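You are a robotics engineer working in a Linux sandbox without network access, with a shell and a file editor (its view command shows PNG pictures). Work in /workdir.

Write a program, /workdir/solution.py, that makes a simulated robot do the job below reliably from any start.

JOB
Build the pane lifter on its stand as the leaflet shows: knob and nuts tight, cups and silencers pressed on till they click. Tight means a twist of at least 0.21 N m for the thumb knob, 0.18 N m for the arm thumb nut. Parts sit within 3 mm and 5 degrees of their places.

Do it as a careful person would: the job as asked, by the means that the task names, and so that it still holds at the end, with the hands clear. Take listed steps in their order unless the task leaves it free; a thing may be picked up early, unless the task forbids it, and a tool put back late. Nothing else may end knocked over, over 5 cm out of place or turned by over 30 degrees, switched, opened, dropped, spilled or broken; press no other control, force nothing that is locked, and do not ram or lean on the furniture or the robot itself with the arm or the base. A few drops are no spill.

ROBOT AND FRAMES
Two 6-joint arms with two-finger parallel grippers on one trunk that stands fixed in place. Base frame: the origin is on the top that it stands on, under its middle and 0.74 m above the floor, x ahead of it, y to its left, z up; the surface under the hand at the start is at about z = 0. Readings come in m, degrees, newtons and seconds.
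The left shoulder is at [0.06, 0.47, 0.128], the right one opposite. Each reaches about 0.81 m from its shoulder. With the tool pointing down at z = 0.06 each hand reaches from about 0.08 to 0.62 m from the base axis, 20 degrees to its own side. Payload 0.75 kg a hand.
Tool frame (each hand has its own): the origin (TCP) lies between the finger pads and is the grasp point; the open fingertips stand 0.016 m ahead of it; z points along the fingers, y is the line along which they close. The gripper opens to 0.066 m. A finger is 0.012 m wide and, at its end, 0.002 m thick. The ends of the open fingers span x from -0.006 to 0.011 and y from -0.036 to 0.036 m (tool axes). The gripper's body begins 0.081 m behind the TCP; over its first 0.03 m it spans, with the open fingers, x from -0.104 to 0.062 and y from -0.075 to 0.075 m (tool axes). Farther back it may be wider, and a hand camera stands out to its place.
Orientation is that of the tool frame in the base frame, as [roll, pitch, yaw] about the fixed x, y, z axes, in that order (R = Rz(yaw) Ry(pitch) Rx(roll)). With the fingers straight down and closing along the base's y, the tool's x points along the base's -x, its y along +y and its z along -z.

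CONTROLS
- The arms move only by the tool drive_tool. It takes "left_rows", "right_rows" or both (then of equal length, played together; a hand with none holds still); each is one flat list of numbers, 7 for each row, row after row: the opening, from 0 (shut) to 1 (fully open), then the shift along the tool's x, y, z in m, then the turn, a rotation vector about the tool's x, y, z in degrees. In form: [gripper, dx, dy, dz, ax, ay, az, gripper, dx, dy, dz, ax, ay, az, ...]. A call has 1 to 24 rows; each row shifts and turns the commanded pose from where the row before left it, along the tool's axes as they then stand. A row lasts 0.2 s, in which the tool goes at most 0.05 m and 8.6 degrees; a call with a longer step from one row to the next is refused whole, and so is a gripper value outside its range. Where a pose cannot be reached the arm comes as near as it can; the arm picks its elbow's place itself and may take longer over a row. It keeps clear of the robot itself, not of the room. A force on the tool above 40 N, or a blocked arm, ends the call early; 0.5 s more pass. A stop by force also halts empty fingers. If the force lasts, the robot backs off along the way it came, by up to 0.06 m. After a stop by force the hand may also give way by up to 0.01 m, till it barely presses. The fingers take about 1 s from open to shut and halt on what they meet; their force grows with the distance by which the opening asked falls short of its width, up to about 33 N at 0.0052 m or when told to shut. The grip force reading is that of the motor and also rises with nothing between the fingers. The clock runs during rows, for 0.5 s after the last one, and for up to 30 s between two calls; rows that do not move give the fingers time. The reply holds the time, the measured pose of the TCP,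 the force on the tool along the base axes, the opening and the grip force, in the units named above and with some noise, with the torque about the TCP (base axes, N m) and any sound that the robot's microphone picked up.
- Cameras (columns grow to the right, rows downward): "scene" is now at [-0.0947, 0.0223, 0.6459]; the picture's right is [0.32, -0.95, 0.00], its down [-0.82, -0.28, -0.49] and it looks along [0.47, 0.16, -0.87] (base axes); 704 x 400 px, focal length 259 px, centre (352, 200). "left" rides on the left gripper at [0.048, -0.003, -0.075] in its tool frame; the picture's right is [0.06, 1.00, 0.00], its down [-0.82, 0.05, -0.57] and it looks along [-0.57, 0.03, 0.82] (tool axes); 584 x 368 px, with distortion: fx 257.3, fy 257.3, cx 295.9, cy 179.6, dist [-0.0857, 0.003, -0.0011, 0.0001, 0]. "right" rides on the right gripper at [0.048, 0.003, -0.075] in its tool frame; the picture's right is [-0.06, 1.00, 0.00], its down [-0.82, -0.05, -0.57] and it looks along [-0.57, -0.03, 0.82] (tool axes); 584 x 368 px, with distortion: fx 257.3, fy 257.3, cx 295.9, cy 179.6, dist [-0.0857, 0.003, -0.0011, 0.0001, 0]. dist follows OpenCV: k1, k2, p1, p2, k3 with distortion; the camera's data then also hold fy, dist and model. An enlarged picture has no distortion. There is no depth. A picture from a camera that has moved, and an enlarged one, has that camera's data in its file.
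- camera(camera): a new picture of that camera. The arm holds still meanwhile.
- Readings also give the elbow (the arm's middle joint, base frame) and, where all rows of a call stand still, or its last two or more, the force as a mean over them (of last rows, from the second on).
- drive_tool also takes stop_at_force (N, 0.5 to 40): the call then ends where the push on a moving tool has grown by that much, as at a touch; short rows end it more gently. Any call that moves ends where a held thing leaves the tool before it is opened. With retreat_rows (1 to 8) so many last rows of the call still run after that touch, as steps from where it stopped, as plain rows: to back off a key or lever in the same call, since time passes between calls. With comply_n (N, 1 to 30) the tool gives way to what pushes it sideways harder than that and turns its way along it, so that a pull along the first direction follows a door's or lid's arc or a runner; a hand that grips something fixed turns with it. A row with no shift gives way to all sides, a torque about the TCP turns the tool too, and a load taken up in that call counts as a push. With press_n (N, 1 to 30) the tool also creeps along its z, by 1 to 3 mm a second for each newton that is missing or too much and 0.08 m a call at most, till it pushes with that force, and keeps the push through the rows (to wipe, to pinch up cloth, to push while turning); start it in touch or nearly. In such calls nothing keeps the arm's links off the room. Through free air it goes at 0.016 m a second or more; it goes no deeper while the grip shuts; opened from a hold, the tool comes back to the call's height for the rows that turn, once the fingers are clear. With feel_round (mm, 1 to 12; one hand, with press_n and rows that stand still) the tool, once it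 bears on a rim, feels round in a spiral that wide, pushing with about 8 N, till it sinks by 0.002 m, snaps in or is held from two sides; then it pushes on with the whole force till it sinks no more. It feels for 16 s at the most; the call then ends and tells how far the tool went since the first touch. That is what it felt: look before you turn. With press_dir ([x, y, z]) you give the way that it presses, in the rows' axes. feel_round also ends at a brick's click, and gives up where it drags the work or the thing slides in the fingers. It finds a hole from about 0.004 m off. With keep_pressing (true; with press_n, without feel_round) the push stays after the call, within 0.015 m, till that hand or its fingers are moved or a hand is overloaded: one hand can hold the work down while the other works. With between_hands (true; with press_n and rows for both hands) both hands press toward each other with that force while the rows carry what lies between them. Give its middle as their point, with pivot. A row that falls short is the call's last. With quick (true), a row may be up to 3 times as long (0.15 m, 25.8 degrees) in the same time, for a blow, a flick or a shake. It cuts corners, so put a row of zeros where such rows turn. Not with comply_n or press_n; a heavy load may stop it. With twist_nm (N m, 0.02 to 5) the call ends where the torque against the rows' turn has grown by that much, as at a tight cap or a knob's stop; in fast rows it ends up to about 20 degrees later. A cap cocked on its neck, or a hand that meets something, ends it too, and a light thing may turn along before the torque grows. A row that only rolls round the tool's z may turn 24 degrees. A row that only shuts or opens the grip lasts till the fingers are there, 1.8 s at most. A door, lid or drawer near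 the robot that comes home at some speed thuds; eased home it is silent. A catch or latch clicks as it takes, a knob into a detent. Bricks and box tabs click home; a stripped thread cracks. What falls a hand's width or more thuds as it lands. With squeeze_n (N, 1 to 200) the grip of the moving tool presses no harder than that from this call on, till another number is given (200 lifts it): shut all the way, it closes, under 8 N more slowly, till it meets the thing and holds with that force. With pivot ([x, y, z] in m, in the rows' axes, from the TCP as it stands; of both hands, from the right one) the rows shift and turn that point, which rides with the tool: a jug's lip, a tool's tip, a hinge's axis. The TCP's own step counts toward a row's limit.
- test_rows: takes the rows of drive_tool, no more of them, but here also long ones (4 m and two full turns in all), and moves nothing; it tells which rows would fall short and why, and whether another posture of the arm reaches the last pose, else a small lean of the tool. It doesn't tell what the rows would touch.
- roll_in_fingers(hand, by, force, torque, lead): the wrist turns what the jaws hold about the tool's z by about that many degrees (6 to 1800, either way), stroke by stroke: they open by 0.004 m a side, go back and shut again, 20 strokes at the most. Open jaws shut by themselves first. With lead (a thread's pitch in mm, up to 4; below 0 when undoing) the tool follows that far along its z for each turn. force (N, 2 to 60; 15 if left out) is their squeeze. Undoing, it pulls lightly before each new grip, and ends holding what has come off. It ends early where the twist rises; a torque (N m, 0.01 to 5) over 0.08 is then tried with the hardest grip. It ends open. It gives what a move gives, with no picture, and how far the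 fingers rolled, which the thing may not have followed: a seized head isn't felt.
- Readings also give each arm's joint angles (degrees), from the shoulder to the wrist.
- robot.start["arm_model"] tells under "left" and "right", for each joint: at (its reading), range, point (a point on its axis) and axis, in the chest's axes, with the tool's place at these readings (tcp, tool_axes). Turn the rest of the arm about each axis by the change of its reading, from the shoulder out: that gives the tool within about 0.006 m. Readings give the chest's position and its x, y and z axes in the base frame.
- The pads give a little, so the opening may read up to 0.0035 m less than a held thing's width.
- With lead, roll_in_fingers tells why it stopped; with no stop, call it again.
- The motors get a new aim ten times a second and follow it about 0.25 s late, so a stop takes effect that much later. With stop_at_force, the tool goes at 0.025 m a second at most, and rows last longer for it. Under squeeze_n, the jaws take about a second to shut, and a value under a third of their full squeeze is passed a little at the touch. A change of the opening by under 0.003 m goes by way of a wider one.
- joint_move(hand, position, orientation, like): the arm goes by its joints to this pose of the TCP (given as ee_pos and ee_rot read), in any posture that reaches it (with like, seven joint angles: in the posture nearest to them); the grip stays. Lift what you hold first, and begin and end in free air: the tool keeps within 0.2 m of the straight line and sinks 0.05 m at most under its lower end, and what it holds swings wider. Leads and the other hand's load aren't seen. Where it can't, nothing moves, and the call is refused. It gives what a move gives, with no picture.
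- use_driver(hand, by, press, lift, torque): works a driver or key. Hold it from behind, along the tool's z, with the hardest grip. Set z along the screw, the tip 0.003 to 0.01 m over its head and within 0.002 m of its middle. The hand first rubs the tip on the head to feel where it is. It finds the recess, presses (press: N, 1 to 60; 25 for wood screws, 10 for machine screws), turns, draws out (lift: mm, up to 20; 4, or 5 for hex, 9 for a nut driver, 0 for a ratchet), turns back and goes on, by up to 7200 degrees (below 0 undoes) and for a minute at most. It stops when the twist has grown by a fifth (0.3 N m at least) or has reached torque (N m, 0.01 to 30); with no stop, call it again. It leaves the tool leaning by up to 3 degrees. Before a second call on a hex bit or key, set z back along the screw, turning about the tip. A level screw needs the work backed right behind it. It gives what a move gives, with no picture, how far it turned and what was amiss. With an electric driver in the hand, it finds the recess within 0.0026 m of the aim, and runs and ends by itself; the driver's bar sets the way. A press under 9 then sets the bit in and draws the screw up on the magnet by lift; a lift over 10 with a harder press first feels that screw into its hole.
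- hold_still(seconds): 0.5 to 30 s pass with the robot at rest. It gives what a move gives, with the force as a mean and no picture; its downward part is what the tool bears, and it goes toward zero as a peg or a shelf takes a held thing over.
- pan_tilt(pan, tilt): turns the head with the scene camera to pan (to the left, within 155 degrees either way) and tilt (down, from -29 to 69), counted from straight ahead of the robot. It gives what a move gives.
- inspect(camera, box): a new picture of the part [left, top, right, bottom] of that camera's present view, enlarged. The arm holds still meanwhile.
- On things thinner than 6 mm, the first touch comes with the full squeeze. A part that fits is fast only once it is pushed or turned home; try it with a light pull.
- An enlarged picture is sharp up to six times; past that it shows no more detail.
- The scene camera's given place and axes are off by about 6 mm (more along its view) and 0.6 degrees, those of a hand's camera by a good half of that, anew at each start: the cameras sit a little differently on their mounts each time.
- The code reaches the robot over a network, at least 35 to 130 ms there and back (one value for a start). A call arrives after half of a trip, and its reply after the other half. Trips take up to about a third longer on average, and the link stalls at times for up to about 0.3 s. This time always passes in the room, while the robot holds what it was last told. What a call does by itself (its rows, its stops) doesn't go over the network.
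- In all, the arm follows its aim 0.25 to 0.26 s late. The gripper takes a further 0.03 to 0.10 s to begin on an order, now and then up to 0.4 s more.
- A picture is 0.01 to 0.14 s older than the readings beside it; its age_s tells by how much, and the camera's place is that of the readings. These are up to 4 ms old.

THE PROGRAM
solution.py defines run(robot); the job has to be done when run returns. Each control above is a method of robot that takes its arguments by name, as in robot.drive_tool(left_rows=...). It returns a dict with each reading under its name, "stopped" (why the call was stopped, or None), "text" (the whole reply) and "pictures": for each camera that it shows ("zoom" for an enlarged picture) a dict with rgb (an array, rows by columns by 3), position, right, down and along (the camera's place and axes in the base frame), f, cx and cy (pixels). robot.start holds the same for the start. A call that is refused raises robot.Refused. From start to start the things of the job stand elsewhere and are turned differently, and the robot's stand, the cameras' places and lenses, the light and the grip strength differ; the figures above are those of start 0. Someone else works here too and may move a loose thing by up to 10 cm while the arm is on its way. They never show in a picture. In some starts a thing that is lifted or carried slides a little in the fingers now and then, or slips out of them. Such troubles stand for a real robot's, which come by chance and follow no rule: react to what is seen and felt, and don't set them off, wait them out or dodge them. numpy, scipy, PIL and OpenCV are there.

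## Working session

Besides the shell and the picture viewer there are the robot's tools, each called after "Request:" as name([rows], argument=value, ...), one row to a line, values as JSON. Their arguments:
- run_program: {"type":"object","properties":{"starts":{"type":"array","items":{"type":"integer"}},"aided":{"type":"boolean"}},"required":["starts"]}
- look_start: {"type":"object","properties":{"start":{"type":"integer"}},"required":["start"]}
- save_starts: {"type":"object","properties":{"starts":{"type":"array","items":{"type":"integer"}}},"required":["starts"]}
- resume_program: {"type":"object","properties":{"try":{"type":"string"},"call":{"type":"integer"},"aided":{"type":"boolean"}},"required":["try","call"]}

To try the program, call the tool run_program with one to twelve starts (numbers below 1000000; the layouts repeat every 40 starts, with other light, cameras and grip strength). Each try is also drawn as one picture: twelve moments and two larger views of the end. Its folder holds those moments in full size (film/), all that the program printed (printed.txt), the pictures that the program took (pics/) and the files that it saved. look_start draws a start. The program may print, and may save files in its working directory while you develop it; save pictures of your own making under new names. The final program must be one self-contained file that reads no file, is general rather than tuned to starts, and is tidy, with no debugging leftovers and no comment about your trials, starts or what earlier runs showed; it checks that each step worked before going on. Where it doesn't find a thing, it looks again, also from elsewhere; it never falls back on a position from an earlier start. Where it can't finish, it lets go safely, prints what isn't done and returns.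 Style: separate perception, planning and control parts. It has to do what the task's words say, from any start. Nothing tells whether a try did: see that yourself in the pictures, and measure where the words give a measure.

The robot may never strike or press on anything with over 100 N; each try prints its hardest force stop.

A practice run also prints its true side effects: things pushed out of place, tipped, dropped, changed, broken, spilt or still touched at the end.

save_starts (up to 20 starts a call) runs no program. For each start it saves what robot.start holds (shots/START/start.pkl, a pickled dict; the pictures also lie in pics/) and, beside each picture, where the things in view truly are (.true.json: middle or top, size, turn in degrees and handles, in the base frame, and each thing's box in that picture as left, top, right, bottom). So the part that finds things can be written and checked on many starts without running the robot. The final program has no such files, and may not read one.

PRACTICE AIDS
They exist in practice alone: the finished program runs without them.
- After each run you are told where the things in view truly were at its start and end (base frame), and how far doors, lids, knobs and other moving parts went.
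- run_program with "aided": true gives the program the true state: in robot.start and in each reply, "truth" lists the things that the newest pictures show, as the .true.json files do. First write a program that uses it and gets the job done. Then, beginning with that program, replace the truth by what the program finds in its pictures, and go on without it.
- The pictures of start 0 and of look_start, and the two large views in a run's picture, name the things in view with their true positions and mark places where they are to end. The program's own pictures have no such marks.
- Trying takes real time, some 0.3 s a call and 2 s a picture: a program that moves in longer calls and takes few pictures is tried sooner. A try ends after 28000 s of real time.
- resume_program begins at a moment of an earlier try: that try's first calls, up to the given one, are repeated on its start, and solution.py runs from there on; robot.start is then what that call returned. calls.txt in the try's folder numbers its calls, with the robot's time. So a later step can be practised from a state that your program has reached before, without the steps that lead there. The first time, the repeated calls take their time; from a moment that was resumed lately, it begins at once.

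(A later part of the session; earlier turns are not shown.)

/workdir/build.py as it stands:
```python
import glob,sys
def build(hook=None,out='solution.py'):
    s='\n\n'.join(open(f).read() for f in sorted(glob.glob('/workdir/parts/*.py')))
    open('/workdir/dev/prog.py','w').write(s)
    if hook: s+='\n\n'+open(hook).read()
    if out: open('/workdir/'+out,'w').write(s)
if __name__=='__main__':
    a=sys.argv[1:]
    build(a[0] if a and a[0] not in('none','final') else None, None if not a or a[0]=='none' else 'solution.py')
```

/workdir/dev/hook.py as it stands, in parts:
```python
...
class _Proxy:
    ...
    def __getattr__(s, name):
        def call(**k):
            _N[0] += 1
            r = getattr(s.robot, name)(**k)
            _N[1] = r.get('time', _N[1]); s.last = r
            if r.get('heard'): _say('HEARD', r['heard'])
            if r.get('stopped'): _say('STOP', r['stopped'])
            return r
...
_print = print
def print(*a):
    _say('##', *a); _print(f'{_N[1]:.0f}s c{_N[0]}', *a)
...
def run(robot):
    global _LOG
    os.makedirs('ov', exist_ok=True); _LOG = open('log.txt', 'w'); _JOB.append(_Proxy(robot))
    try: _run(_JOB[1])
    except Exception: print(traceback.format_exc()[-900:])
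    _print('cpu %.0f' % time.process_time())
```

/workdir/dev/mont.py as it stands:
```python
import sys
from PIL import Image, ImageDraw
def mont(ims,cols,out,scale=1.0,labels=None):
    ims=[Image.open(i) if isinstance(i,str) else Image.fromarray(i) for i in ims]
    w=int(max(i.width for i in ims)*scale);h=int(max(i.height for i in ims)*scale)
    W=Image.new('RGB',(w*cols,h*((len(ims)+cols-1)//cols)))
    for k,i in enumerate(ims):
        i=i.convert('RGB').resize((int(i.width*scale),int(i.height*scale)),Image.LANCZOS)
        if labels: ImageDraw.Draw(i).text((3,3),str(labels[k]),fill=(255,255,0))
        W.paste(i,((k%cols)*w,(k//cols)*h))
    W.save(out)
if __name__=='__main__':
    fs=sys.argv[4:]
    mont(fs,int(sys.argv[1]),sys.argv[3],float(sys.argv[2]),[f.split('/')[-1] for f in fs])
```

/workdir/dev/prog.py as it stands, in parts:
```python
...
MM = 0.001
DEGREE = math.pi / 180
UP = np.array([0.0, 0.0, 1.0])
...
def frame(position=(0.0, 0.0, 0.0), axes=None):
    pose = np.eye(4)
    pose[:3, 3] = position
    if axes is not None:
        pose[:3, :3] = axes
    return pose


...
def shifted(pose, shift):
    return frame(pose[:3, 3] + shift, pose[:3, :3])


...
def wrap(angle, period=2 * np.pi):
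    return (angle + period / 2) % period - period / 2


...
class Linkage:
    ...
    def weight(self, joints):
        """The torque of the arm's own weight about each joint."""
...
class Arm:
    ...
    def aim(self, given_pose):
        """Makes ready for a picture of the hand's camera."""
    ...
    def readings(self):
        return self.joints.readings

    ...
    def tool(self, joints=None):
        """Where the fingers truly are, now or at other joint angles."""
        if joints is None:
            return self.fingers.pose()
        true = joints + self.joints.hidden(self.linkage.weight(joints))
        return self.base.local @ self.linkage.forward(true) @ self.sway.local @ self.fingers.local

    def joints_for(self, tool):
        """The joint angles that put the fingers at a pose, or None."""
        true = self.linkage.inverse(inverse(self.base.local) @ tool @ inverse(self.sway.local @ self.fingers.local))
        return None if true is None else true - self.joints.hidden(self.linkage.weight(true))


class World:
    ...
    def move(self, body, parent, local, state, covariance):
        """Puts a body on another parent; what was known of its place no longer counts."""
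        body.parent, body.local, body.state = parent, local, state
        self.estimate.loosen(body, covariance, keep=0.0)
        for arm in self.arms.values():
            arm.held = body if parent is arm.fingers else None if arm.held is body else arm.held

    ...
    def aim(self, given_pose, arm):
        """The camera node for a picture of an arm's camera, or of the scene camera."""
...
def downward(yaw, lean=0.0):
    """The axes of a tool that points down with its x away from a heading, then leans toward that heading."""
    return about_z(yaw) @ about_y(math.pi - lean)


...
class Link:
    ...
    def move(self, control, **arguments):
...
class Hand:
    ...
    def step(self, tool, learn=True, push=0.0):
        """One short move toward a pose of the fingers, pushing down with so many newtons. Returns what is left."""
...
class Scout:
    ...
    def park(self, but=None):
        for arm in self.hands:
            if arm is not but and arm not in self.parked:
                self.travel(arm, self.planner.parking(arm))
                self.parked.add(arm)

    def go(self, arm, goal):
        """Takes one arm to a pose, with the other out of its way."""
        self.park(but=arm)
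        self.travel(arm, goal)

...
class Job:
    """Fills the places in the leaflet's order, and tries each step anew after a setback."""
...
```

```bash
cd /workdir; grep -v ' add \| look s' runs/033_start8/log.txt | cut -c1-200 | awk '{split($2,a,"c"); if (a[2]>=660 || (a[2]>280 && a[2]<305)) print}' ; grep -v ' add \| look s' runs/033_start18/log.txt | cut -c1-200 | awk '{split($2,a,"c"); if (a[2]>=212 && a[2]<230) print}'; sed -n '218,222p' runs/033_start18/calls.txt | cut -c1-400
```

```text
435s c282  reach 0.3/-1.7 0.8/-0.4 0.6/-0.2 0.4/-0.2 0.4/-0.1
442s c290  lower 26.5 -> 7.0: 7.9 1.2/-1.2 0.8/-0.8 0.6/-0.5 0.5/0.0 0.6/-0.5 0.8/-0.6 0.5/-0.8 0.7/0.9 F [6.8, -8.8, -2.7]
442s c290  entered aside 0.8 h 7.9 ang 0.1
443s c291  reach 0.1/0.3
443s c292  look l arm*0.90 bea^0.81 sta0.77 arm0.76 eje^0.95 cup0.89 kno^0.69 held [ 2.2  0.2 13.6] 0.4 rx-0.2 w23.4
444s c293  reach 1.3/1.3
448s c298  lower 6.5 -> -2.0: -0.9 0.4/-0.6 0.2/0.4 0.5/0.1 0.9/0.6 0.9/1.1 F [-2.5, 2.6, 5.7]
448s c299  look l arm*0.85 sta0.77 bea^0.73 arm0.82 eje^0.88 cup0.92 cup0.91 held [ 1.9  0.2 13.5] 0.9 rx-0.2 w23.4
448s c299 ## Setback: the left cross arm has not gone on straight
451s c302  look l arm*0.88 bea^0.98 sta0.74 eje^0.98 arm0.77 cup0.90 kno^0.81 held [ 1.8  0.2 13.6] 0.8 rx-0.2 w23.4
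451s c302 MOUNT left cross arm left [316.4 175.8  62.1]
453s c304  look l arm*0.88 bea^0.91 sta0.90 eje^0.99 arm0.82 cup1.00 kno^0.90 held [ 2.1  0.2 14. ] 0.1 rx-0.2 w23.4
903s c661  tighten True 115:0.34
906s c665  look r F0.99 arm^0.78 bea^0.61 nut^0.78 cup0.85 sle0.95 sil0.88 
906s c665 DONE right thumb nut aside 1.0 h 0.1 ang 0.2
906s c665 PICK silencer upright left [ 166.8 -184.7   19.5] lean 30  cpu 101
924s c669  look l F1.00 sil1.00 sle0.90 
927s c673  look l F1.00 sil1.00 
929s c675  reach 1.5/0.3 0.4/-0.4
933s c678 MOUNT left silencer left [316.  119.4  75.2]
939s c680  look l sil*1.00 arm^0.91 bea^0.68 sta0.93 eje^0.99 kno^0.85 nut^0.83 held [ 5.  -0.  11.3] -30.0 rx0.1 w14.2
941s c682  reach 0.4/-0.0
941s c683  look l sil*0.95 arm^0.91 sta0.88 bea^0.72 eje^0.94 kno^0.73 nut^0.95 held [ 5.  -0.  11.3] -30.1 rx0.0 w14.2
942s c684  reach 0.2/-0.6
946s c689 HEARD snap
947s c690  lower 11.7 -> -2.0: 0.2 0.6/0.3 0.3/0.0 0.7/0.4 0.5/0.6 1.1/1.0 1.1/2.2 F [2.3, 0.2, 9.0]
947s c690  entered aside 1.3 h 0.3 ang 0.5
947s c690  pressed aside 1.3 h 0.3 ang 0.5 ['snap']
950s c694  look l F0.90 bea^0.73 arm^0.78 sta0.94 eje^1.00 sil^1.00 kno^0.84 
950s c694 DONE left silencer aside 0.1 h 0.8 ang 0.1
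950s c694 PICK silencer lying right [ 431.3 -296.7    7.9] lean 45  cpu 106
964s c698  look r F0.92 hol0.54 cup0.85 sle0.65 sle0.68 cup0.59 sle0.62 
964s c699  look r F0.92 hol0.58 sil0.69 cup0.88 sle0.75 sle0.72 cup0.64 
969s c703  look r F0.89 hol0.53 sil0.59 sle0.87 sle0.89 cup0.64 
972s c706  reach 1.4/-0.6 0.9/0.3 0.4/-0.4
975s c709 MOUNT right silencer right [315.5  35.8  74.6]
983s c712  look r sil*1.00 bea^0.90 arm^0.66 sta0.96 eje^0.96 arm^0.67 sil^0.68 held [ 4.  -0.  13.4] -51.6 rx-0.1 w14.3
987s c716  reach 0.5/1.6 0.7/1.3 1.0/-1.0
987s c717  look r sil*0.96 bea^0.66 arm^0.86 sta0.81 eje^0.91 arm^0.79 kno^0.81 held [ 4.2 -0.  13.1] -52.0 rx0.0 w14.3
992s c722  reach 0.6/0.4 1.1/-0.1 1.0/-0.5 0.9/-1.1 0.6/0.2
997s c728 HEARD snap
998s c729  lower 11.7 -> -2.0: 1.3 0.8/0.5 1.7/1.0 1.9/0.1 1.9/0.9 2.0/2.8 2.4/1.7 2.2/3.3 F [-6.8, -14.7, 9.5]
998s c729  entered aside 2.3 h 1.3 ang 0.4
998s c729  pressed aside 2.3 h 1.3 ang 0.4 ['snap']
1000s c731 ## Setback: the right arm cannot rise
1001s c732 ## Setback while backing off: the right arm cannot rise
1006s c733 STOP stopped in row 2 (right hand): the force on the tool passed its limit at 43 N (the readings are from after the stop); the commanded pose is now the measured one
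1006s c733 ## Stopping: the right arm was stopped: stopped in row 2 (right hand): the force on the tool passed its limit at 43 N (the readings are from after the stop); the commanded pose is now the m
1017s c736 ## Not done: right silencer, far left sleeve, near left sleeve, far right sleeve, near right sleeve, far left cup, near left cup, far right cup, near right cup
312s c212  look r eje*0.88 bea^0.79 sta0.63 cup0.87 hol0.73 cup0.75 sle0.86 held [ 3.7 -0.1 10.9] 0.6 rx0.1 w31.7
312s c212  entered aside 0.5 h 0.1 ang 0.2
316s c216  look r F0.99 bea^0.82 sta0.80 eje^0.95 cup0.91 cup0.79 nut0.77 
316s c216 DONE ejector aside 0.8 h -0.2 ang 0.6
316s c216 PICK thumb knob upright right [ 165.5 -563.5   13.3] lean 0  cpu 61
328s c219  look r F0.80 kno0.88 sle0.58 sil0.85 sle0.50 cup0.62 nut0.74 
328s c220 ## Setback: joint_move was refused: it found no way there; nothing moved
331s c223  look r F0.86 sta0.60 kno0.76 sil0.91 sle0.78 cup0.51 sle0.78 
331s c223 PICK thumb knob upright right [ 165.5 -563.    13.3] lean 0  cpu 64
334s c225  look r F0.78 kno0.82 sle0.60 sil0.85 sle0.86 cup0.70 nut0.77 
334s c226 ## Setback: joint_move was refused: it found no way there; nothing moved
337s c229  look r F0.84 sta0.50 kno0.85 sil0.87 sle0.82 cup0.78 sle0.81 
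337s c229 PICK thumb knob upright right [ 165.4 -562.9   13.3] lean 0  cpu 66
218 328.3 s drive_tool
219 328.4 s camera
220 330.0 s joint_move
221 331.0 s drive_tool
222 331.1 s camera
```

```bash
cd /workdir; grep -v ' add \| look s' runs/033_start11/log.txt | cut -c1-170 | grep 'PICK\|MOUNT\|PUT\|DONE\|##\|tighten\|HEARD' | head -75
```

```text
77s c37 PICK main beam upright left [129.4 -12.4   5.8] lean 0  cpu 26
95s c47 MOUNT main beam left [251.1  23.8  50.3]
123s c81 DONE main beam aside 0.5 h 0.3 ang 0.4
123s c81 PICK ejector upright left [239.4 460.8  10.9] lean 0  cpu 30
143s c94 MOUNT ejector left [251.   23.8  62.3]
173s c126 DONE ejector aside 0.5 h -0.4 ang 0.6
173s c126 PICK thumb knob upright right [ 421.4 -267.2   13.2] lean 0  cpu 35
191s c138 MOUNT thumb knob right [251.1  23.6  84.3]
336s c244  tighten True 136:0.26 139:0.27 141:0.32 144:0.38
339s c248 DONE thumb knob aside 0.3 h -0.4 ang 0.6
339s c248 PICK cross arm upright left [383.4 193.6   5.7] lean 0  cpu 43
356s c259 MOUNT left cross arm left [250.2 120.9  63.1]
385s c289 DONE left cross arm aside 0.4 h -0.5 ang 0.4
385s c289 PICK cross arm upright left [177.9 307.7   5.8] lean 0  cpu 48
396s c299 MOUNT right cross arm left [249.2 -74.6  61.7]
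423s c328 DONE right cross arm aside 1.7 h 0.0 ang 0.3
423s c328 PICK thumb nut upright left [362.2  52.6  11.3] lean 0  cpu 53
445s c339 MOUNT left thumb nut left [249.8 121.9  74.8]
572s c445  tighten True 104:0.11 107:0.17 110:0.20 112:0.27 115:0.31
575s c449 DONE left thumb nut aside 0.9 h 0.0 ang 0.4
575s c449 PICK thumb nut upright right [ 170.9 -176.4   11.2] lean 0  cpu 61
598s c461 MOUNT right thumb nut right [249.3 -74.   74. ]
724s c559  tighten True 111:0.14 114:0.14 117:0.16 120:0.22 123:0.20 126:0.18 130:0.11 133:0.06 135:0.18 138:0.19 141:0.27 143:0.32
727s c563 DONE right thumb nut aside 1.2 h -0.6 ang 0.1
727s c563 PICK silencer upright left [358.9 -33.7  19.5] lean 0  cpu 74
754s c577 MOUNT left silencer left [250.4  65.4  75.1]
768s c590 HEARD snap
771s c594 DONE left silencer aside 0.5 h 0.5 ang 0.8
771s c594 PICK silencer upright right [ 120.  -307.    19.6] lean 0  cpu 81
792s c607 MOUNT right silencer right [250.4 -17.1  74.7]
818s c635 DONE right silencer aside 0.3 h 0.1 ang 1.0
818s c635 PICK sleeve upright right [ 402.6 -349.8   11.9] lean 30  cpu 89
836s c646 MOUNT far left sleeve right [311.  121.6  77.6]
870s c680 DONE far left sleeve aside 1.4 h 1.6 ang 0.6
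870s c680 PICK sleeve upright right [  55.9 -304.3   12. ] lean 15  cpu 95
886s c691 MOUNT near left sleeve right [190.  121.3  76.9]
919s c724 DONE near left sleeve aside 0.9 h 1.0 ang 0.4
919s c724 PICK sleeve upright right [ 266.5 -246.9   11.9] lean 0  cpu 101
944s c736 MOUNT far right sleeve right [309.3 -73.6  77.2]
967s c764 DONE far right sleeve aside 0.7 h 1.2 ang 0.5
967s c764 PICK sleeve upright right [ 253.6 -160.4   11.9] lean 0  cpu 106
982s c775 MOUNT near right sleeve right [189.8 -72.3  77.5]
1019s c817 DONE near right sleeve aside 0.5 h 0.7 ang 0.4
1019s c817 PICK suction cup upright right [ 213.9 -476.6   21.2] lean 30  cpu 111
1036s c828 MOUNT far left cup right [310.8 121.1 101.9]
1055s c846 HEARD snap
1060s c851 DONE far left cup aside 0.3 h 0.3 ang 0.1
1060s c851 PICK suction cup upright right [ 313.9 -457.7   21.1] lean 15  cpu 115
1082s c865 MOUNT near left cup right [190.9 121.4 101.7]
1104s c884 HEARD snap
1109s c890 DONE near left cup aside 0.3 h 0.8 ang 0.2
1109s c890 PICK suction cup upright right [ 235.9 -334.4   21.1] lean 0  cpu 119
1132s c905 MOUNT far right cup right [309.7 -73.3 100.3]
1146s c921 HEARD snap
1152s c928 ## Setback: the far right cup does not sit right
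1154s c931 PICK suction cup upright right [ 336.5 -135.4   21. ] lean 0  cpu 129
1172s c941 MOUNT far right cup right [309.8 -73.4 100.1]
1195s c967 ## Setback: the right arm was stopped: stopped (right hand): the force on the tool passed its limit at 40 N (the readings are from after the stop); the command
1196s c970 MOUNT far right cup right [309.9 -73.5  99.5]
1208s c984 ## Setback: the right arm was stopped: stopped (right hand): the force on the tool passed its limit at 40 N (the readings are from after the stop); the command
1210s c987 MOUNT far right cup right [310.  -73.2  99.5]
1222s c1001 ## Setback: the right arm was stopped: stopped (right hand): the force on the tool passed its limit at 41 N (the readings are from after the stop); the comman
1224s c1004 MOUNT far right cup right [310.  -72.9  99.5]
1244s c1030 ## Setback: the right arm was stopped: stopped (right hand): the force on the tool passed its limit at 42 N (the readings are from after the stop); the comman
1246s c1033 MOUNT far right cup right [310.  -72.6  99.6]
1259s c1047 ## Setback: the right arm was stopped: stopped (right hand): the force on the tool passed its limit at 40 N (the readings are from after the stop); the comman
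1261s c1050 MOUNT far right cup right [310.  -72.4  99.6]
1273s c1064 ## Setback: the right arm was stopped: stopped (right hand): the force on the tool passed its limit at 41 N (the readings are from after the stop); the comman
1275s c1067 MOUNT far right cup right [310.  -72.5  99.7]
1287s c1081 ## Setback: the right arm was stopped: stopped (right hand): the force on the tool passed its limit at 44 N (the readings are from after the stop); the comman
1289s c1084 MOUNT far right cup right [310.  -72.7  99.8]
1301s c1098 ## Setback: the right arm was stopped: stopped (right hand): the force on the tool passed its limit at 46 N (the readings are from after the stop); the comman
1303s c1101 MOUNT far right cup right [310.  -72.8  99.8]
1325s c1127 ## Setback: the right arm was stopped: stopped (right hand): the force on the tool passed its limit at 41 N (the readings are from after the stop); the comman
1327s c1130 MOUNT far right cup right [310.2 -72.8  99.7]
```

```bash
cd /workdir; grep -v ' add \| look s' runs/033_start11/log.txt | cut -c1-210 | awk '{split($2,a,"c"); if ((a[2]>=905 && a[2]<=945)||(a[2]>=607 && a[2]<=680)) print}'; ls runs/033_start11/ov | tail -150 | head -30 | tr '\n' ' '
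```

```text
792s c607 MOUNT right silencer right [250.4 -17.1  74.7]
798s c609  look r sta0.98 eje^0.97 kno^0.76 nut^1.00 cup0.95 sle0.97 cup1.00 held [ 3.2  0.  11.2] 0.1 rx0.0 w14.4
798s c610  look r sil*0.73 sta0.99 eje^0.97 kno^0.78 nut^1.00 cup0.93 sle0.97 held [ 0.8 -0.1 14.8] 7.8 rx-1.0 w14.4
802s c614  reach 0.4/-2.4 1.9/0.9 1.2/2.9
802s c615  look r sil*0.78 sta0.96 eje^0.98 kno^0.68 nut^0.87 cup0.93 sle0.90 held [ 0.8 -0.1 14.5] 8.2 rx-1.0 w14.4
806s c620  reach 0.1/-1.2 1.2/-1.0 0.9/-0.9 0.7/1.1 1.0/-0.2
811s c626  lower 11.7 -> -2.0: -1.2 0.9/-2.0 0.8/-0.4 0.2/-0.5 0.6/1.3 0.8/2.2 1.4/0.8 F [-1.9, -2.5, 5.6]
811s c627  look r sil*0.76 arm^0.86 sta0.88 eje^0.86 kno^0.64 nut^0.84 cup0.91 held [ 0.4 -0.1 14.3] 6.2 rx-1.0 w14.4
811s c627  entered aside 1.9 h -1.5 ang 2.2
815s c631  pressed aside 1.8 h -2.7 ang 0.5 []
818s c635  look r F0.98 arm^0.94 bea^0.84 sta0.96 eje^0.93 sil^0.91 kno^0.79 
818s c635 DONE right silencer aside 0.3 h 0.1 ang 1.0
818s c635 PICK sleeve upright right [ 402.6 -349.8   11.9] lean 30  cpu 89
830s c638  look r F1.00 sle1.00 cup0.86 
832s c642  look r F0.99 sle1.00 
834s c643  reach 0.2/0.1
836s c646 MOUNT far left sleeve right [311.  121.6  77.6]
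845s c649  look r sle*0.88 bea^0.79 arm^0.83 sta0.88 nut^0.83 held [ 3.5  0.  12.2] -30.2 rx0.0 w16.6
849s c653  reach 0.4/-1.9 0.3/-1.7 0.2/0.0
849s c654  look r sle*0.95 arm^0.89 bea^0.74 sta0.90 nut^0.83 held [ 3.4  0.  12.3] -30.3 rx0.0 w16.6
853s c659  reach 0.4/-0.0 1.1/0.7 0.7/2.3 0.5/-3.0 1.0/0.1
866s c675  lower 37.5 -> -2.0: -0.1 0.3/0.8 0.3/2.6 0.7/-3.5 0.2/0.2 0.1/2.8 0.7/-3.5 0.3/0.5 0.3/1.2 0.3/0.6 0.3/1.0 0.0/2.6 0.5/-1.4 0.4/0.6 0.5/1.9 F [7.4, 11.8, 7.9]
866s c676  look r sle*0.86 arm^0.84 sta0.92 bea^0.81 nut^0.79 held [ 3.5  0.  12.1] -30.1 rx0.0 w16.6
866s c676  entered aside 2.1 h 0.4 ang 0.9
870s c680  look r F0.97 arm^0.77 bea^0.94 sta0.87 eje^1.00 sle^0.97 nut^0.83 
870s c680 DONE far left sleeve aside 1.4 h 1.6 ang 0.6
870s c680 PICK sleeve upright right [  55.9 -304.3   12. ] lean 15  cpu 95
1132s c905 MOUNT far right cup right [309.7 -73.3 100.3]
1135s c907  look r cup*0.85 arm^0.88 sta0.96 cup0.96 sle^0.91 bea^0.80 hol0.79 held [ 2.5  0.  -4.9] -1.9 rx0.2 w34.0
1139s c911  reach 0.5/-1.3 0.4/2.9 1.2/-0.1
1139s c912  look r cup*0.86 arm^0.86 sta0.90 sle^0.86 cup0.89 bea^0.78 held [ 2.8  0.  -5.2] -1.2 rx0.3 w34.0
1143s c917  reach 0.7/1.5 0.3/1.7 1.1/-2.1 1.2/1.4 1.5/1.1
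1146s c921 HEARD snap
1149s c924  lower 13.8 -> -2.0: 2.9 0.2/-2.1 0.7/-1.1 0.4/0.6 0.2/-2.2 0.4/1.1 0.6/3.1 0.6/3.1 F [-0.9, -0.8, 11.3]
1149s c924  entered aside 0.6 h 2.9 ang 0.3
1149s c924  pressed aside 0.6 h 2.9 ang 0.3 ['snap']
1152s c928  look r F1.00 arm^0.87 cup^0.97 sta0.94 cup0.95 bea^0.81 hol0.80 
1152s c928 ## Setback: the far right cup does not sit right
1154s c931  look r F0.99 arm^0.87 cup1.00 sta0.95 arm^0.82 cup0.97 hol0.75 
1154s c931 PICK suction cup upright right [ 336.5 -135.4   21. ] lean 0  cpu 129
1165s c933  look r F1.00 cup1.00 
1168s c937  look r F0.97 cup0.90 
1169s c938  reach 0.2/0.2
1172s c941 MOUNT far right cup right [309.8 -73.4 100.1]
1176s c943  look r cup*0.92 arm^0.84 cup1.00 sta0.95 sle^0.82 bea^0.76 hol0.82 held [ 4. -0. -6.] -0.5 rx-0.1 w34.1
0464.jpg 0467.jpg 0478.jpg 0492.jpg 0501.jpg 0512.jpg 0563.jpg 0566.jpg 0570.jpg 0579.jpg 0583.jpg 0594.jpg 0598.jpg 0602.jpg 0609.jpg 0610.jpg 0615.jpg 0627.jpg 0635.jpg 0638.jpg 0642.jpg 0649.jpg 0654.jpg 0676.jpg 0680.jpg 0682.jpg 0686.jpg 0687.jpg 0694.jpg 0699.jpg 
```

```bash
cd /workdir; ls runs/033_start11 runs/033_start11/pics | head -24; du -sh runs/033_start11; head -c 700 shots/0/pics/*scene.true.json 2>/dev/null || ls shots/0 shots/0/pics; python3 dev/mont.py 3 0.85 /tmp/m.png runs/033_start0/ov/{0215,0226,0264,0317}.jpg runs/033_start11/ov/{0609,0610,0615,0627,0635}.jpg
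```

```text
runs/033_start11:
calls.txt
film
film.png
log.txt
ov
pics
printed.txt
solution.py

runs/033_start11/pics:
000_left.json
000_left.png
000_right.json
000_right.png
000_scene.json
000_scene.png
007_scene.json
007_scene.png
008_zoom.json
008_zoom.png
009_zoom.json
009_zoom.png
010_zoom.json
68M	runs/033_start11
{"time_s": 0.0, "things": [{"name": "main beam", "centre": [0.145, 0.222, 0.018], "size": [0.236, 0.032, 0.036], "yaw": 86.0, "tilt": 0, "foot_top_z": [0.0, 0.036], "box": [269, 203, 353, 246]}, {"name": "vacuum ejector", "centre": [0.374, 0.522, 0.011], "size": [0.106, 0.032, 0.022], "yaw": 156.0, "tilt": 0, "foot_top_z": [0.0, 0.022], "box": [237, 123, 271, 150]}, {"name": "cross arm", "centre": [0.273, 0.279, 0.025], "size": [0.024, 0.146, 0.05], "yaw": 71.0, "tilt": 0, "foot_top_z": [0.0, 0.05], "box": [289, 159, 329, 201]}, {"name": "buffer sleeve", "centre": [0.243, 0.215, 0.012], "size": [0.018, 0.017, 0.024], "yaw": -53.0, "tilt": 0, "foot_top_z": [0.0, 0.024], "box": [322, 189, 329,
```

View /tmp/m.png

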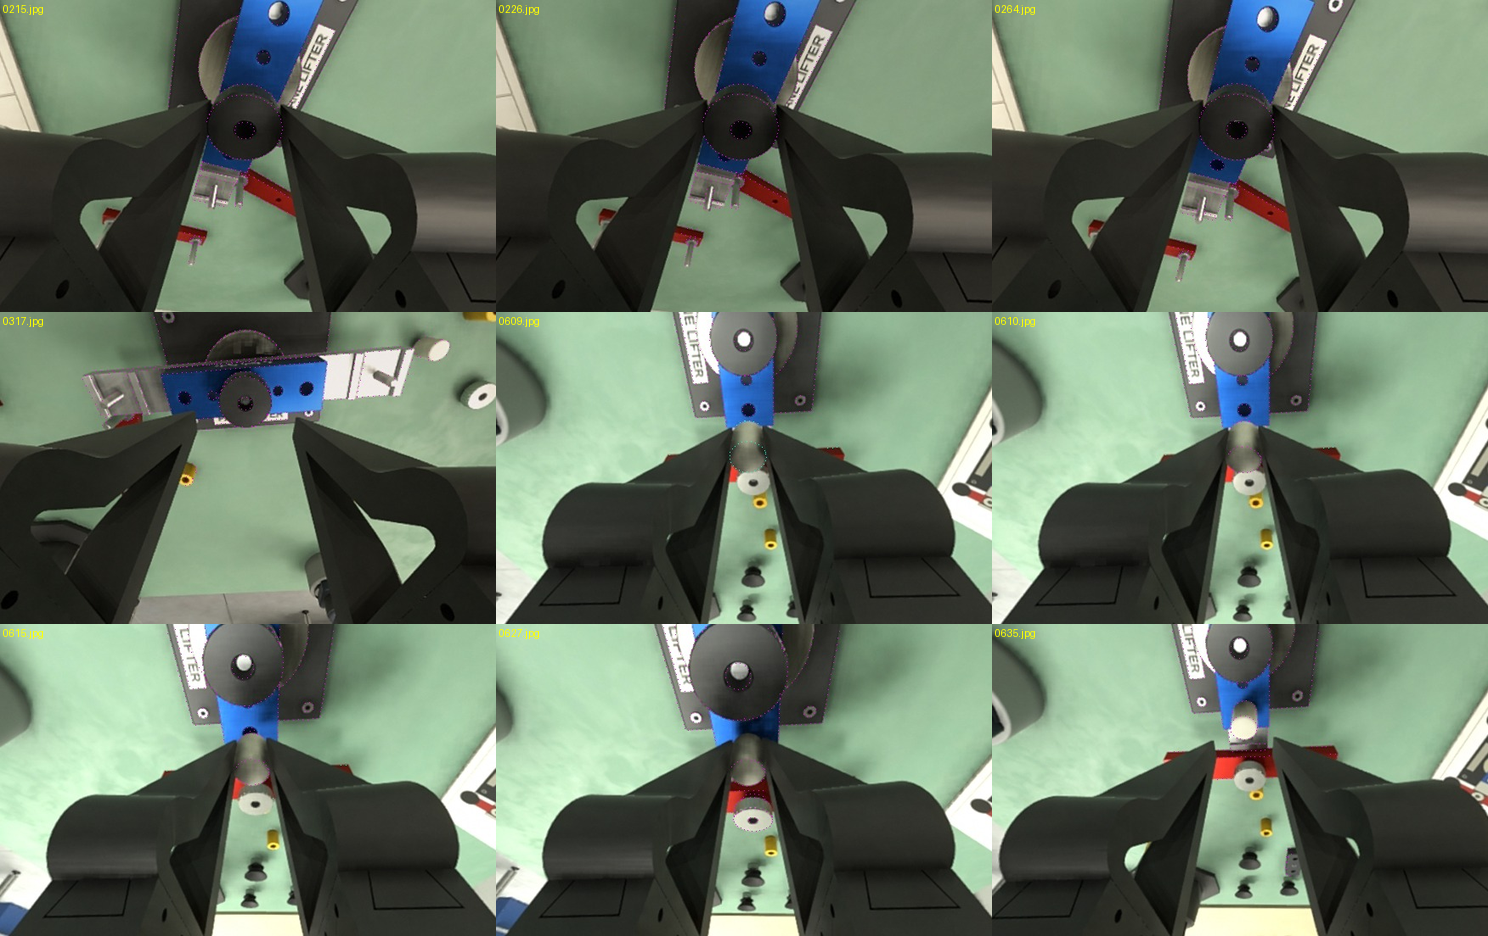

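```bash
cd /workdir; cat > dev/crop.py <<'E'
import sys; sys.path.insert(0,'/workdir/dev')
from PIL import Image
import numpy as np
from mont import mont
# crop.py cols scale x0 y0 x1 y1 files
c=int(sys.argv[1]); s=float(sys.argv[2]); b=tuple(map(int,sys.argv[3:7])); fs=sys.argv[7:]
mont([np.array(Image.open(f).convert('RGB').crop(b)) for f in fs],c,'/tmp/m.png',s,['/'.join(f.split('/')[-3::2]) for f in fs])
E
python3 dev/crop.py 3 2.4 190 20 400 240 runs/033_start0/ov/{0215,0257,0264}.jpg runs/033_start11/ov/{0609,0610,0627}.jpg
```

```text
(no output)
```

View /tmp/m.png

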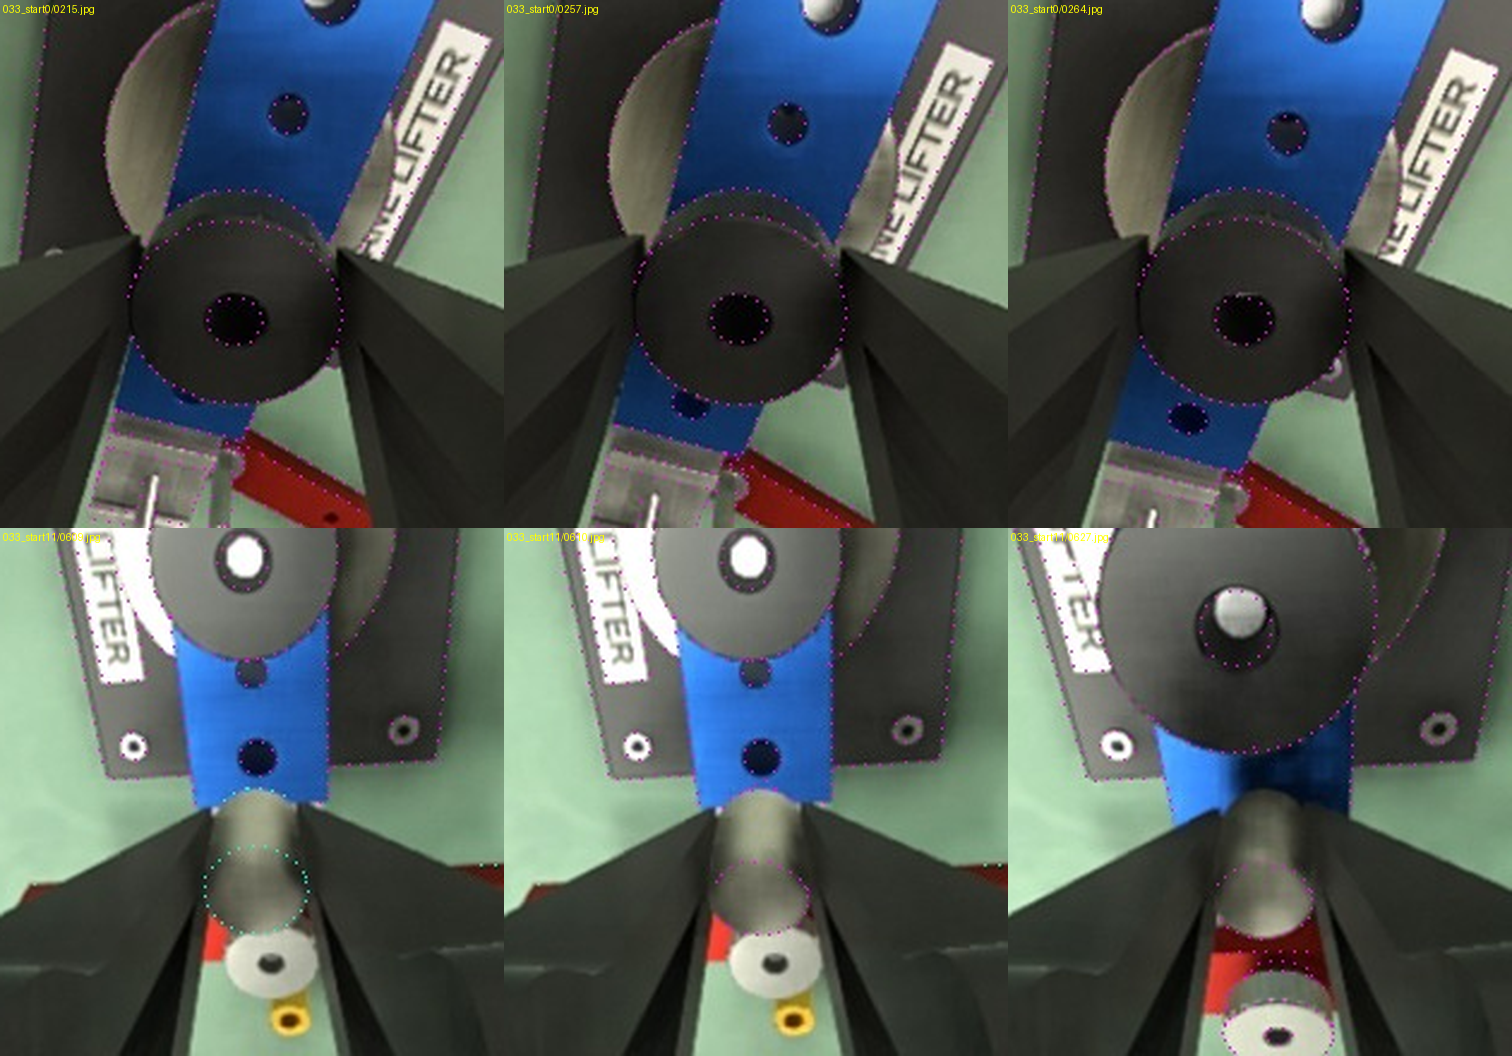

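```bash
cd /workdir; python3 - <<'E'
s=open('dev/hook.py').read()
s=s.replace("""            if r.get('heard')""","""            pickle.dump((_N[0], name, k, {a: b for a, b in r.items() if a != 'pictures'}), _CALLS); _CALLS.flush()
            if r.get('heard')""")
s=s.replace("    global _LOG\n","    global _LOG, _CALLS\n    _CALLS = open('calls.pkl', 'wb'); pickle.dump((0, 'start', {}, {a: b for a, b in robot.start.items() if a != 'pictures'}), _CALLS)\n")
s=s.replace("_print('cpu %.0f' % time.process_time())","import resource; _print('cpu %.0f mem %.0f' % (time.process_time(), resource.getrusage(0).ru_maxrss / 1000))")
open('dev/hook.py','w').write(s)
E
cat > dev/hook_steps.py <<'E'
import pickle
def run(robot):
    J = Job(robot); W = J.world; S = J.scout; log = []; rng = np.random.default_rng(1)
    S.park()
    for arm, hand in J.hands.items():
        side = np.sign(arm.linkage.shoulder[1])
        for r, yaw in ((0.25, -20), (0.45, -50), (0.53, -62), (0.555, -65)):
            yaw = yaw * side * DEGREE
            base = frame(arm.linkage.shoulder * (1, 1, 0) + (r * math.cos(yaw), r * math.sin(yaw), 0.135), downward(yaw))
            S.go(arm, base); goal = base
            for k in range(34):
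                if k < 8: goal = shifted(base, UP * (12 - 2 * k) * MM)
                else: goal = shifted(goal, rng.normal(size=3) * rng.choice([0.3, 0.8, 2]) * MM - 0.3 * (goal - base)[:3, 3])
                q = arm.joints_for(goal); q0 = arm.readings.copy(); a0 = hand.aim.copy()
                if q is None: continue
                hand.step(goal, learn=False)
                e = dict(side=arm.side, r=r, goal=q, q0=q0, a0=a0, aim=hand.aim.copy(), q=arm.readings.copy(), load=arm.linkage.weight(q), err=(arm.tool() - goal)[:3, 3])
                if k % 4 == 3:
                    rep = S.link.move('hold_still', seconds=1.5); e['later'] = arm.readings.copy(); e['rep'] = {a: b for a, b in rep.items() if a != 'pictures'}
                log.append(e)
    arm = W.arms['right']; hand = J.hands[arm]
    for yaw in (0, 90, 180, -90):
      try:
        out = math.atan2(-0.0935, 0.1055)
        S.go(arm, frame((0.1655, -0.5635, 0.11), downward(out + wrap(yaw * DEGREE) * 0.87)))
        for z in (0.08, 0.06, 0.045):
            hand.step(frame((0.1655, -0.5635, z), arm.tool()[:3, :3]), learn=False)
        print(yaw, 'ok')
      except Setback as s:
        print(yaw, z, s, np.degrees(arm.readings).round(0), robot.test_rows(right_rows=[1, 0, 0, 0.02, 0, 0, 0, 1, 0, 0, 0.02, 0, 0, 0])['text'][:300])
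    pickle.dump(log, open('steps.pkl', 'wb'))
E
python3 build.py dev/hook_steps.py
```

```text
(no output)
```

Request:
run_program(starts=[0,11,18])

```text
start 0: the program ran to its end; ended at 418 s after 367 calls; force stops 0; side effects: none; picture: runs/034_start0/film.png
truly, at the start (base frame, m): main beam middle [0.145, 0.222, 0.018], turned 86.0 degrees; vacuum ejector middle [0.374, 0.522, 0.011], turned 156.0 degrees; cross arm middle [0.273, 0.279, 0.025], turned 71.0 degrees; buffer sleeve middle [0.243, 0.215, 0.012], turned -53.0 degrees; buffer sleeve middle [0.187, 0.01, 0.012], turned -57.0 degrees; cross arm middle [0.416, 0.401, 0.025], turned -94.0 degrees; buffer sleeve middle [0.153, -0.116, 0.012], turned -128.0 degrees; buffer sleeve middle [0.393, -0.07, 0.012], turned 33.0 degrees; thumb knob middle [0.306, -0.303, 0.01], turned -143.0 degrees; arm thumb nut middle [0.319, -0.102, 0.008], turned -72.0 degrees; exhaust silencer middle [0.09, -0.242, 0.016], turned 66.0 degrees; bellows suction cup middle [0.282, -0.201, 0.016], turned 81.0 degrees; bellows suction cup middle [0.377, -0.208, 0.016], turned -33.0 degrees; arm thumb nut middle [0.386, -0.141, 0.008], turned 142.0 degrees; exhaust silencer middle [0.367, -0.03, 0.016], turned -77.0 degrees; bellows suction cup middle [0.634, -0.216, 0.016], turned -55.0 degrees
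truly, at the end (base frame, m): main beam middle [0.145, 0.222, 0.018], turned 86.0 degrees; vacuum ejector middle [0.374, 0.522, 0.011], turned 156.0 degrees; cross arm middle [0.273, 0.279, 0.025], turned 71.0 degrees; buffer sleeve middle [0.243, 0.215, 0.012], turned -53.0 degrees; buffer sleeve middle [0.187, 0.01, 0.012], turned -57.0 degrees; cross arm middle [0.416, 0.401, 0.025], turned -94.0 degrees; buffer sleeve middle [0.153, -0.116, 0.012], turned -128.0 degrees; buffer sleeve middle [0.393, -0.07, 0.012], turned 33.0 degrees; thumb knob middle [0.306, -0.303, 0.01], turned -143.0 degrees; arm thumb nut middle [0.319, -0.102, 0.008], turned -72.0 degrees; exhaust silencer middle [0.09, -0.242, 0.016], turned 66.0 degrees; bellows suction cup middle [0.282, -0.201, 0.016], turned 81.0 degrees; bellows suction cup middle [0.377, -0.208, 0.016], turned -33.0 degrees; arm thumb nut middle [0.386, -0.141, 0.008], turned 142.0 degrees; exhaust silencer middle [0.367, -0.03, 0.016], turned -77.0 degrees; bellows suction cup middle [0.634, -0.216, 0.016], turned -55.0 degrees
0 ok
90 0.08 joint_move was refused: it found no way there; nothing moved [-42. -40. 146.  -0.  73. -79.] right hand would fall short: row 1, 2 (row 1: the arm would meet the robot's body; short by 0.014 m and 0.0 degrees; no clear posture reaches the last pose from here)
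180 0.06 joint_move was refused: it found no way there; nothing moved [-41. -37. 151.  -0.  65. 157.] right hand would fall short: row 1, 2 (row 1: the arm would meet the robot's body; short by 0.012 m and 0.0 degrees; no clear posture reaches the last pose from here; it does with the tool turned by [5.0, 14.0, 0.0] degrees about the base axes)
-90 0.08 joint_move was refused: it found no way there; nothing moved [-41. -40. 146.   0.  73.  79.] right hand would fall short: row 1, 2 (row 1: the arm would meet the robot's body; short by 0.015 m and 0.0 degrees; no clear posture reaches the last pose from here)

start 11: the program ran to its end; ended at 412 s after 367 calls; force stops 0; side effects: none; picture: runs/034_start11/film.png
truly, at the start (base frame, m): main beam middle [0.139, -0.007, 0.018], turned -64.0 degrees; vacuum ejector middle [0.247, 0.466, 0.011], turned -107.0 degrees; cross arm middle [0.393, 0.2, 0.025], turned 103.0 degrees; buffer sleeve middle [0.263, -0.154, 0.012], turned -117.0 degrees; buffer sleeve middle [0.413, -0.343, 0.012], turned -59.0 degrees; cross arm middle [0.187, 0.313, 0.025], turned 67.0 degrees; buffer sleeve middle [0.066, -0.297, 0.012], turned 164.0 degrees; buffer sleeve middle [0.276, -0.24, 0.012], turned 116.0 degrees; thumb knob middle [0.433, -0.26, 0.01], turned -10.0 degrees; arm thumb nut middle [0.372, 0.06, 0.008], turned 47.0 degrees; exhaust silencer middle [0.368, -0.027, 0.016], turned -30.0 degrees; bellows suction cup middle [0.246, -0.327, 0.016], turned 74.0 degrees; bellows suction cup middle [0.225, -0.469, 0.016], turned 79.0 degrees; arm thumb nut middle [0.182, -0.17, 0.008], turned -77.0 degrees; exhaust silencer middle [0.13, -0.3, 0.016], turned -45.0 degrees; bellows suction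 cup middle [0.346, -0.129, 0.016], turned 4.0 degrees
truly, at the end (base frame, m): main beam middle [0.139, -0.007, 0.018], turned -64.0 degrees; vacuum ejector middle [0.247, 0.466, 0.011], turned -107.0 degrees; cross arm middle [0.393, 0.2, 0.025], turned 103.0 degrees; buffer sleeve middle [0.263, -0.154, 0.012], turned -117.0 degrees; buffer sleeve middle [0.413, -0.343, 0.012], turned -59.0 degrees; cross arm middle [0.187, 0.313, 0.025], turned 67.0 degrees; buffer sleeve middle [0.066, -0.297, 0.012], turned 164.0 degrees; buffer sleeve middle [0.276, -0.24, 0.012], turned 116.0 degrees; thumb knob middle [0.433, -0.26, 0.01], turned -10.0 degrees; arm thumb nut middle [0.372, 0.06, 0.008], turned 47.0 degrees; exhaust silencer middle [0.368, -0.027, 0.016], turned -30.0 degrees; bellows suction cup middle [0.246, -0.327, 0.016], turned 74.0 degrees; bellows suction cup middle [0.225, -0.469, 0.016], turned 79.0 degrees; arm thumb nut middle [0.182, -0.17, 0.008], turned -77.0 degrees; exhaust silencer middle [0.13, -0.3, 0.016], turned -45.0 degrees; bellows suction cup middle [0.346, -0.129, 0.016], turned 4.0 degrees
0 ok
90 0.08 joint_move was refused: it found no way there; nothing moved [-42. -40. 146.  -0.  73. -79.] right hand would fall short: row 1, 2 (row 1: the arm would meet the robot's body; short by 0.014 m and 0.0 degrees; no clear posture reaches the last pose from here)
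180 0.06 joint_move was refused: it found no way there; nothing moved [-42. -37. 151.  -0.  66. 157.] right hand would fall short: row 1, 2 (row 1: the arm would meet the robot's body; short by 0.012 m and 0.0 degrees; no clear posture reaches the last pose from here; it does with the tool turned by [5.0, 14.0, 0.0] degrees about the base axes)
-90 0.08 joint_move was refused: it found no way there; nothing moved [-42. -40. 146.   0.  74.  78.] right hand would fall short: row 1, 2 (row 1: the arm would meet the robot's body; short by 0.014 m and 0.0 degrees; no clear posture reaches the last pose from here)

start 18: the program ran to its end; ended at 434 s after 367 calls; force stops 0; side effects: none; picture: runs/034_start18/film.png
truly, at the start (base frame, m): main beam middle [0.372, 0.338, 0.018], turned 48.0 degrees; vacuum ejector middle [0.595, 0.211, 0.011], turned -146.0 degrees; cross arm middle [0.187, 0.153, 0.025], turned 56.0 degrees; buffer sleeve middle [0.256, -0.396, 0.012], turned 79.0 degrees; buffer sleeve middle [0.324, -0.51, 0.012], turned 122.0 degrees; cross arm middle [0.448, 0.056, 0.025], turned 11.0 degrees; buffer sleeve middle [0.579, -0.491, 0.012], turned -130.0 degrees; buffer sleeve middle [0.421, -0.325, 0.012], turned -88.0 degrees; thumb knob middle [0.172, -0.558, 0.01], turned -51.0 degrees; arm thumb nut middle [0.24, -0.094, 0.008], turned 165.0 degrees; exhaust silencer middle [0.273, -0.489, 0.016], turned 174.0 degrees; bellows suction cup middle [0.289, -0.018, 0.016], turned 165.0 degrees; bellows suction cup middle [0.397, -0.269, 0.016], turned -41.0 degrees; arm thumb nut middle [0.136, -0.255, 0.008], turned 127.0 degrees; exhaust silencer middle [0.162, -0.322, 0.016], turned 11.0 degrees; bellows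 suction cup middle [0.278, -0.225, 0.016], turned -141.0 degrees
truly, at the end (base frame, m): main beam middle [0.372, 0.338, 0.018], turned 48.0 degrees; vacuum ejector middle [0.595, 0.211, 0.011], turned -146.0 degrees; cross arm middle [0.187, 0.153, 0.025], turned 56.0 degrees; buffer sleeve middle [0.256, -0.396, 0.012], turned 79.0 degrees; buffer sleeve middle [0.324, -0.51, 0.012], turned 122.0 degrees; cross arm middle [0.448, 0.056, 0.025], turned 11.0 degrees; buffer sleeve middle [0.579, -0.491, 0.012], turned -130.0 degrees; buffer sleeve middle [0.421, -0.325, 0.012], turned -88.0 degrees; thumb knob middle [0.172, -0.558, 0.01], turned -51.0 degrees; arm thumb nut middle [0.24, -0.094, 0.008], turned 165.0 degrees; exhaust silencer middle [0.273, -0.489, 0.016], turned 174.0 degrees; bellows suction cup middle [0.289, -0.018, 0.016], turned 165.0 degrees; bellows suction cup middle [0.397, -0.269, 0.016], turned -41.0 degrees; arm thumb nut middle [0.136, -0.255, 0.008], turned 127.0 degrees; exhaust silencer middle [0.162, -0.322, 0.016], turned 11.0 degrees; bellows suction cup middle [0.278, -0.225, 0.016], turned -141.0 degrees
0 ok
90 0.08 joint_move was refused: it found no way there; nothing moved [-41. -40. 147.  -0.  73. -78.] right hand would fall short: row 1, 2 (row 1: the arm would meet the robot's body; short by 0.015 m and 0.0 degrees; no clear posture reaches the last pose from here)
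180 0.06 joint_move was refused: it found no way there; nothing moved [-41. -37. 151.  -0.  66. 157.] right hand would fall short: row 1, 2 (row 1: the arm would meet the robot's body; short by 0.012 m and 0.0 degrees; no clear posture reaches the last pose from here; it does with the tool turned by [5.0, 14.0, 0.0] degrees about the base axes)
-90 0.08 joint_move was refused: it found no way there; nothing moved [-41. -40. 147.  -0.  73.  78.] right hand would fall short: row 1, 2 (row 1: the arm would meet the robot's body; short by 0.015 m and 0.0 degrees; no clear posture reaches the last pose from here)
```

```bash
cd /workdir; cat > dev/s1.py <<'E'
import pickle,numpy as np,matplotlib
matplotlib.use('Agg'); import matplotlib.pyplot as plt
fig,ax=plt.subplots(6,3,figsize=(18,13))
for i,(s,side) in enumerate([(s,x) for s in (0,11,18) for x in ('left','right')]):
    L=[e for e in pickle.load(open(f'runs/034_start{s}/steps.pkl','rb')) if e['side']==side]
    for r,c in zip((.25,.45,.53,.555),'bgrk'):
        E=[e for e in L if e['r']==r]
        if not E: continue
        err=np.array([e['err'] for e in E])*1000
        cr=np.degrees([np.abs(e['later']-e['q'])[:3] for e in E if 'later' in e]).mean(0)
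        print(s,side,r,len(E),'lat %.2f z %.2f'%(np.sqrt((err[:,:2]**2).sum(1).mean()),np.sqrt((err[:,2]**2).mean())),'creep',cr.round(3),'load',E[0]['load'].round(1))
        for j in range(3):
            ax[i,j].plot([np.degrees(e['q']-e['q0'])[j] for e in E],[np.degrees(e['aim']-e['q'])[j] for e in E],c+'.')
            ax[i,j].grid(True); ax[i,j].set_xlim(-1.2,1.2)
plt.tight_layout(); plt.savefig('/tmp/m.png',dpi=85)
E
python3 dev/s1.py
```

```text
Traceback (most recent call last):
  File "/workdir/dev/s1.py", line 1, in <module>
    import pickle,numpy as np,matplotlib
ModuleNotFoundError: No module named 'matplotlib'
```

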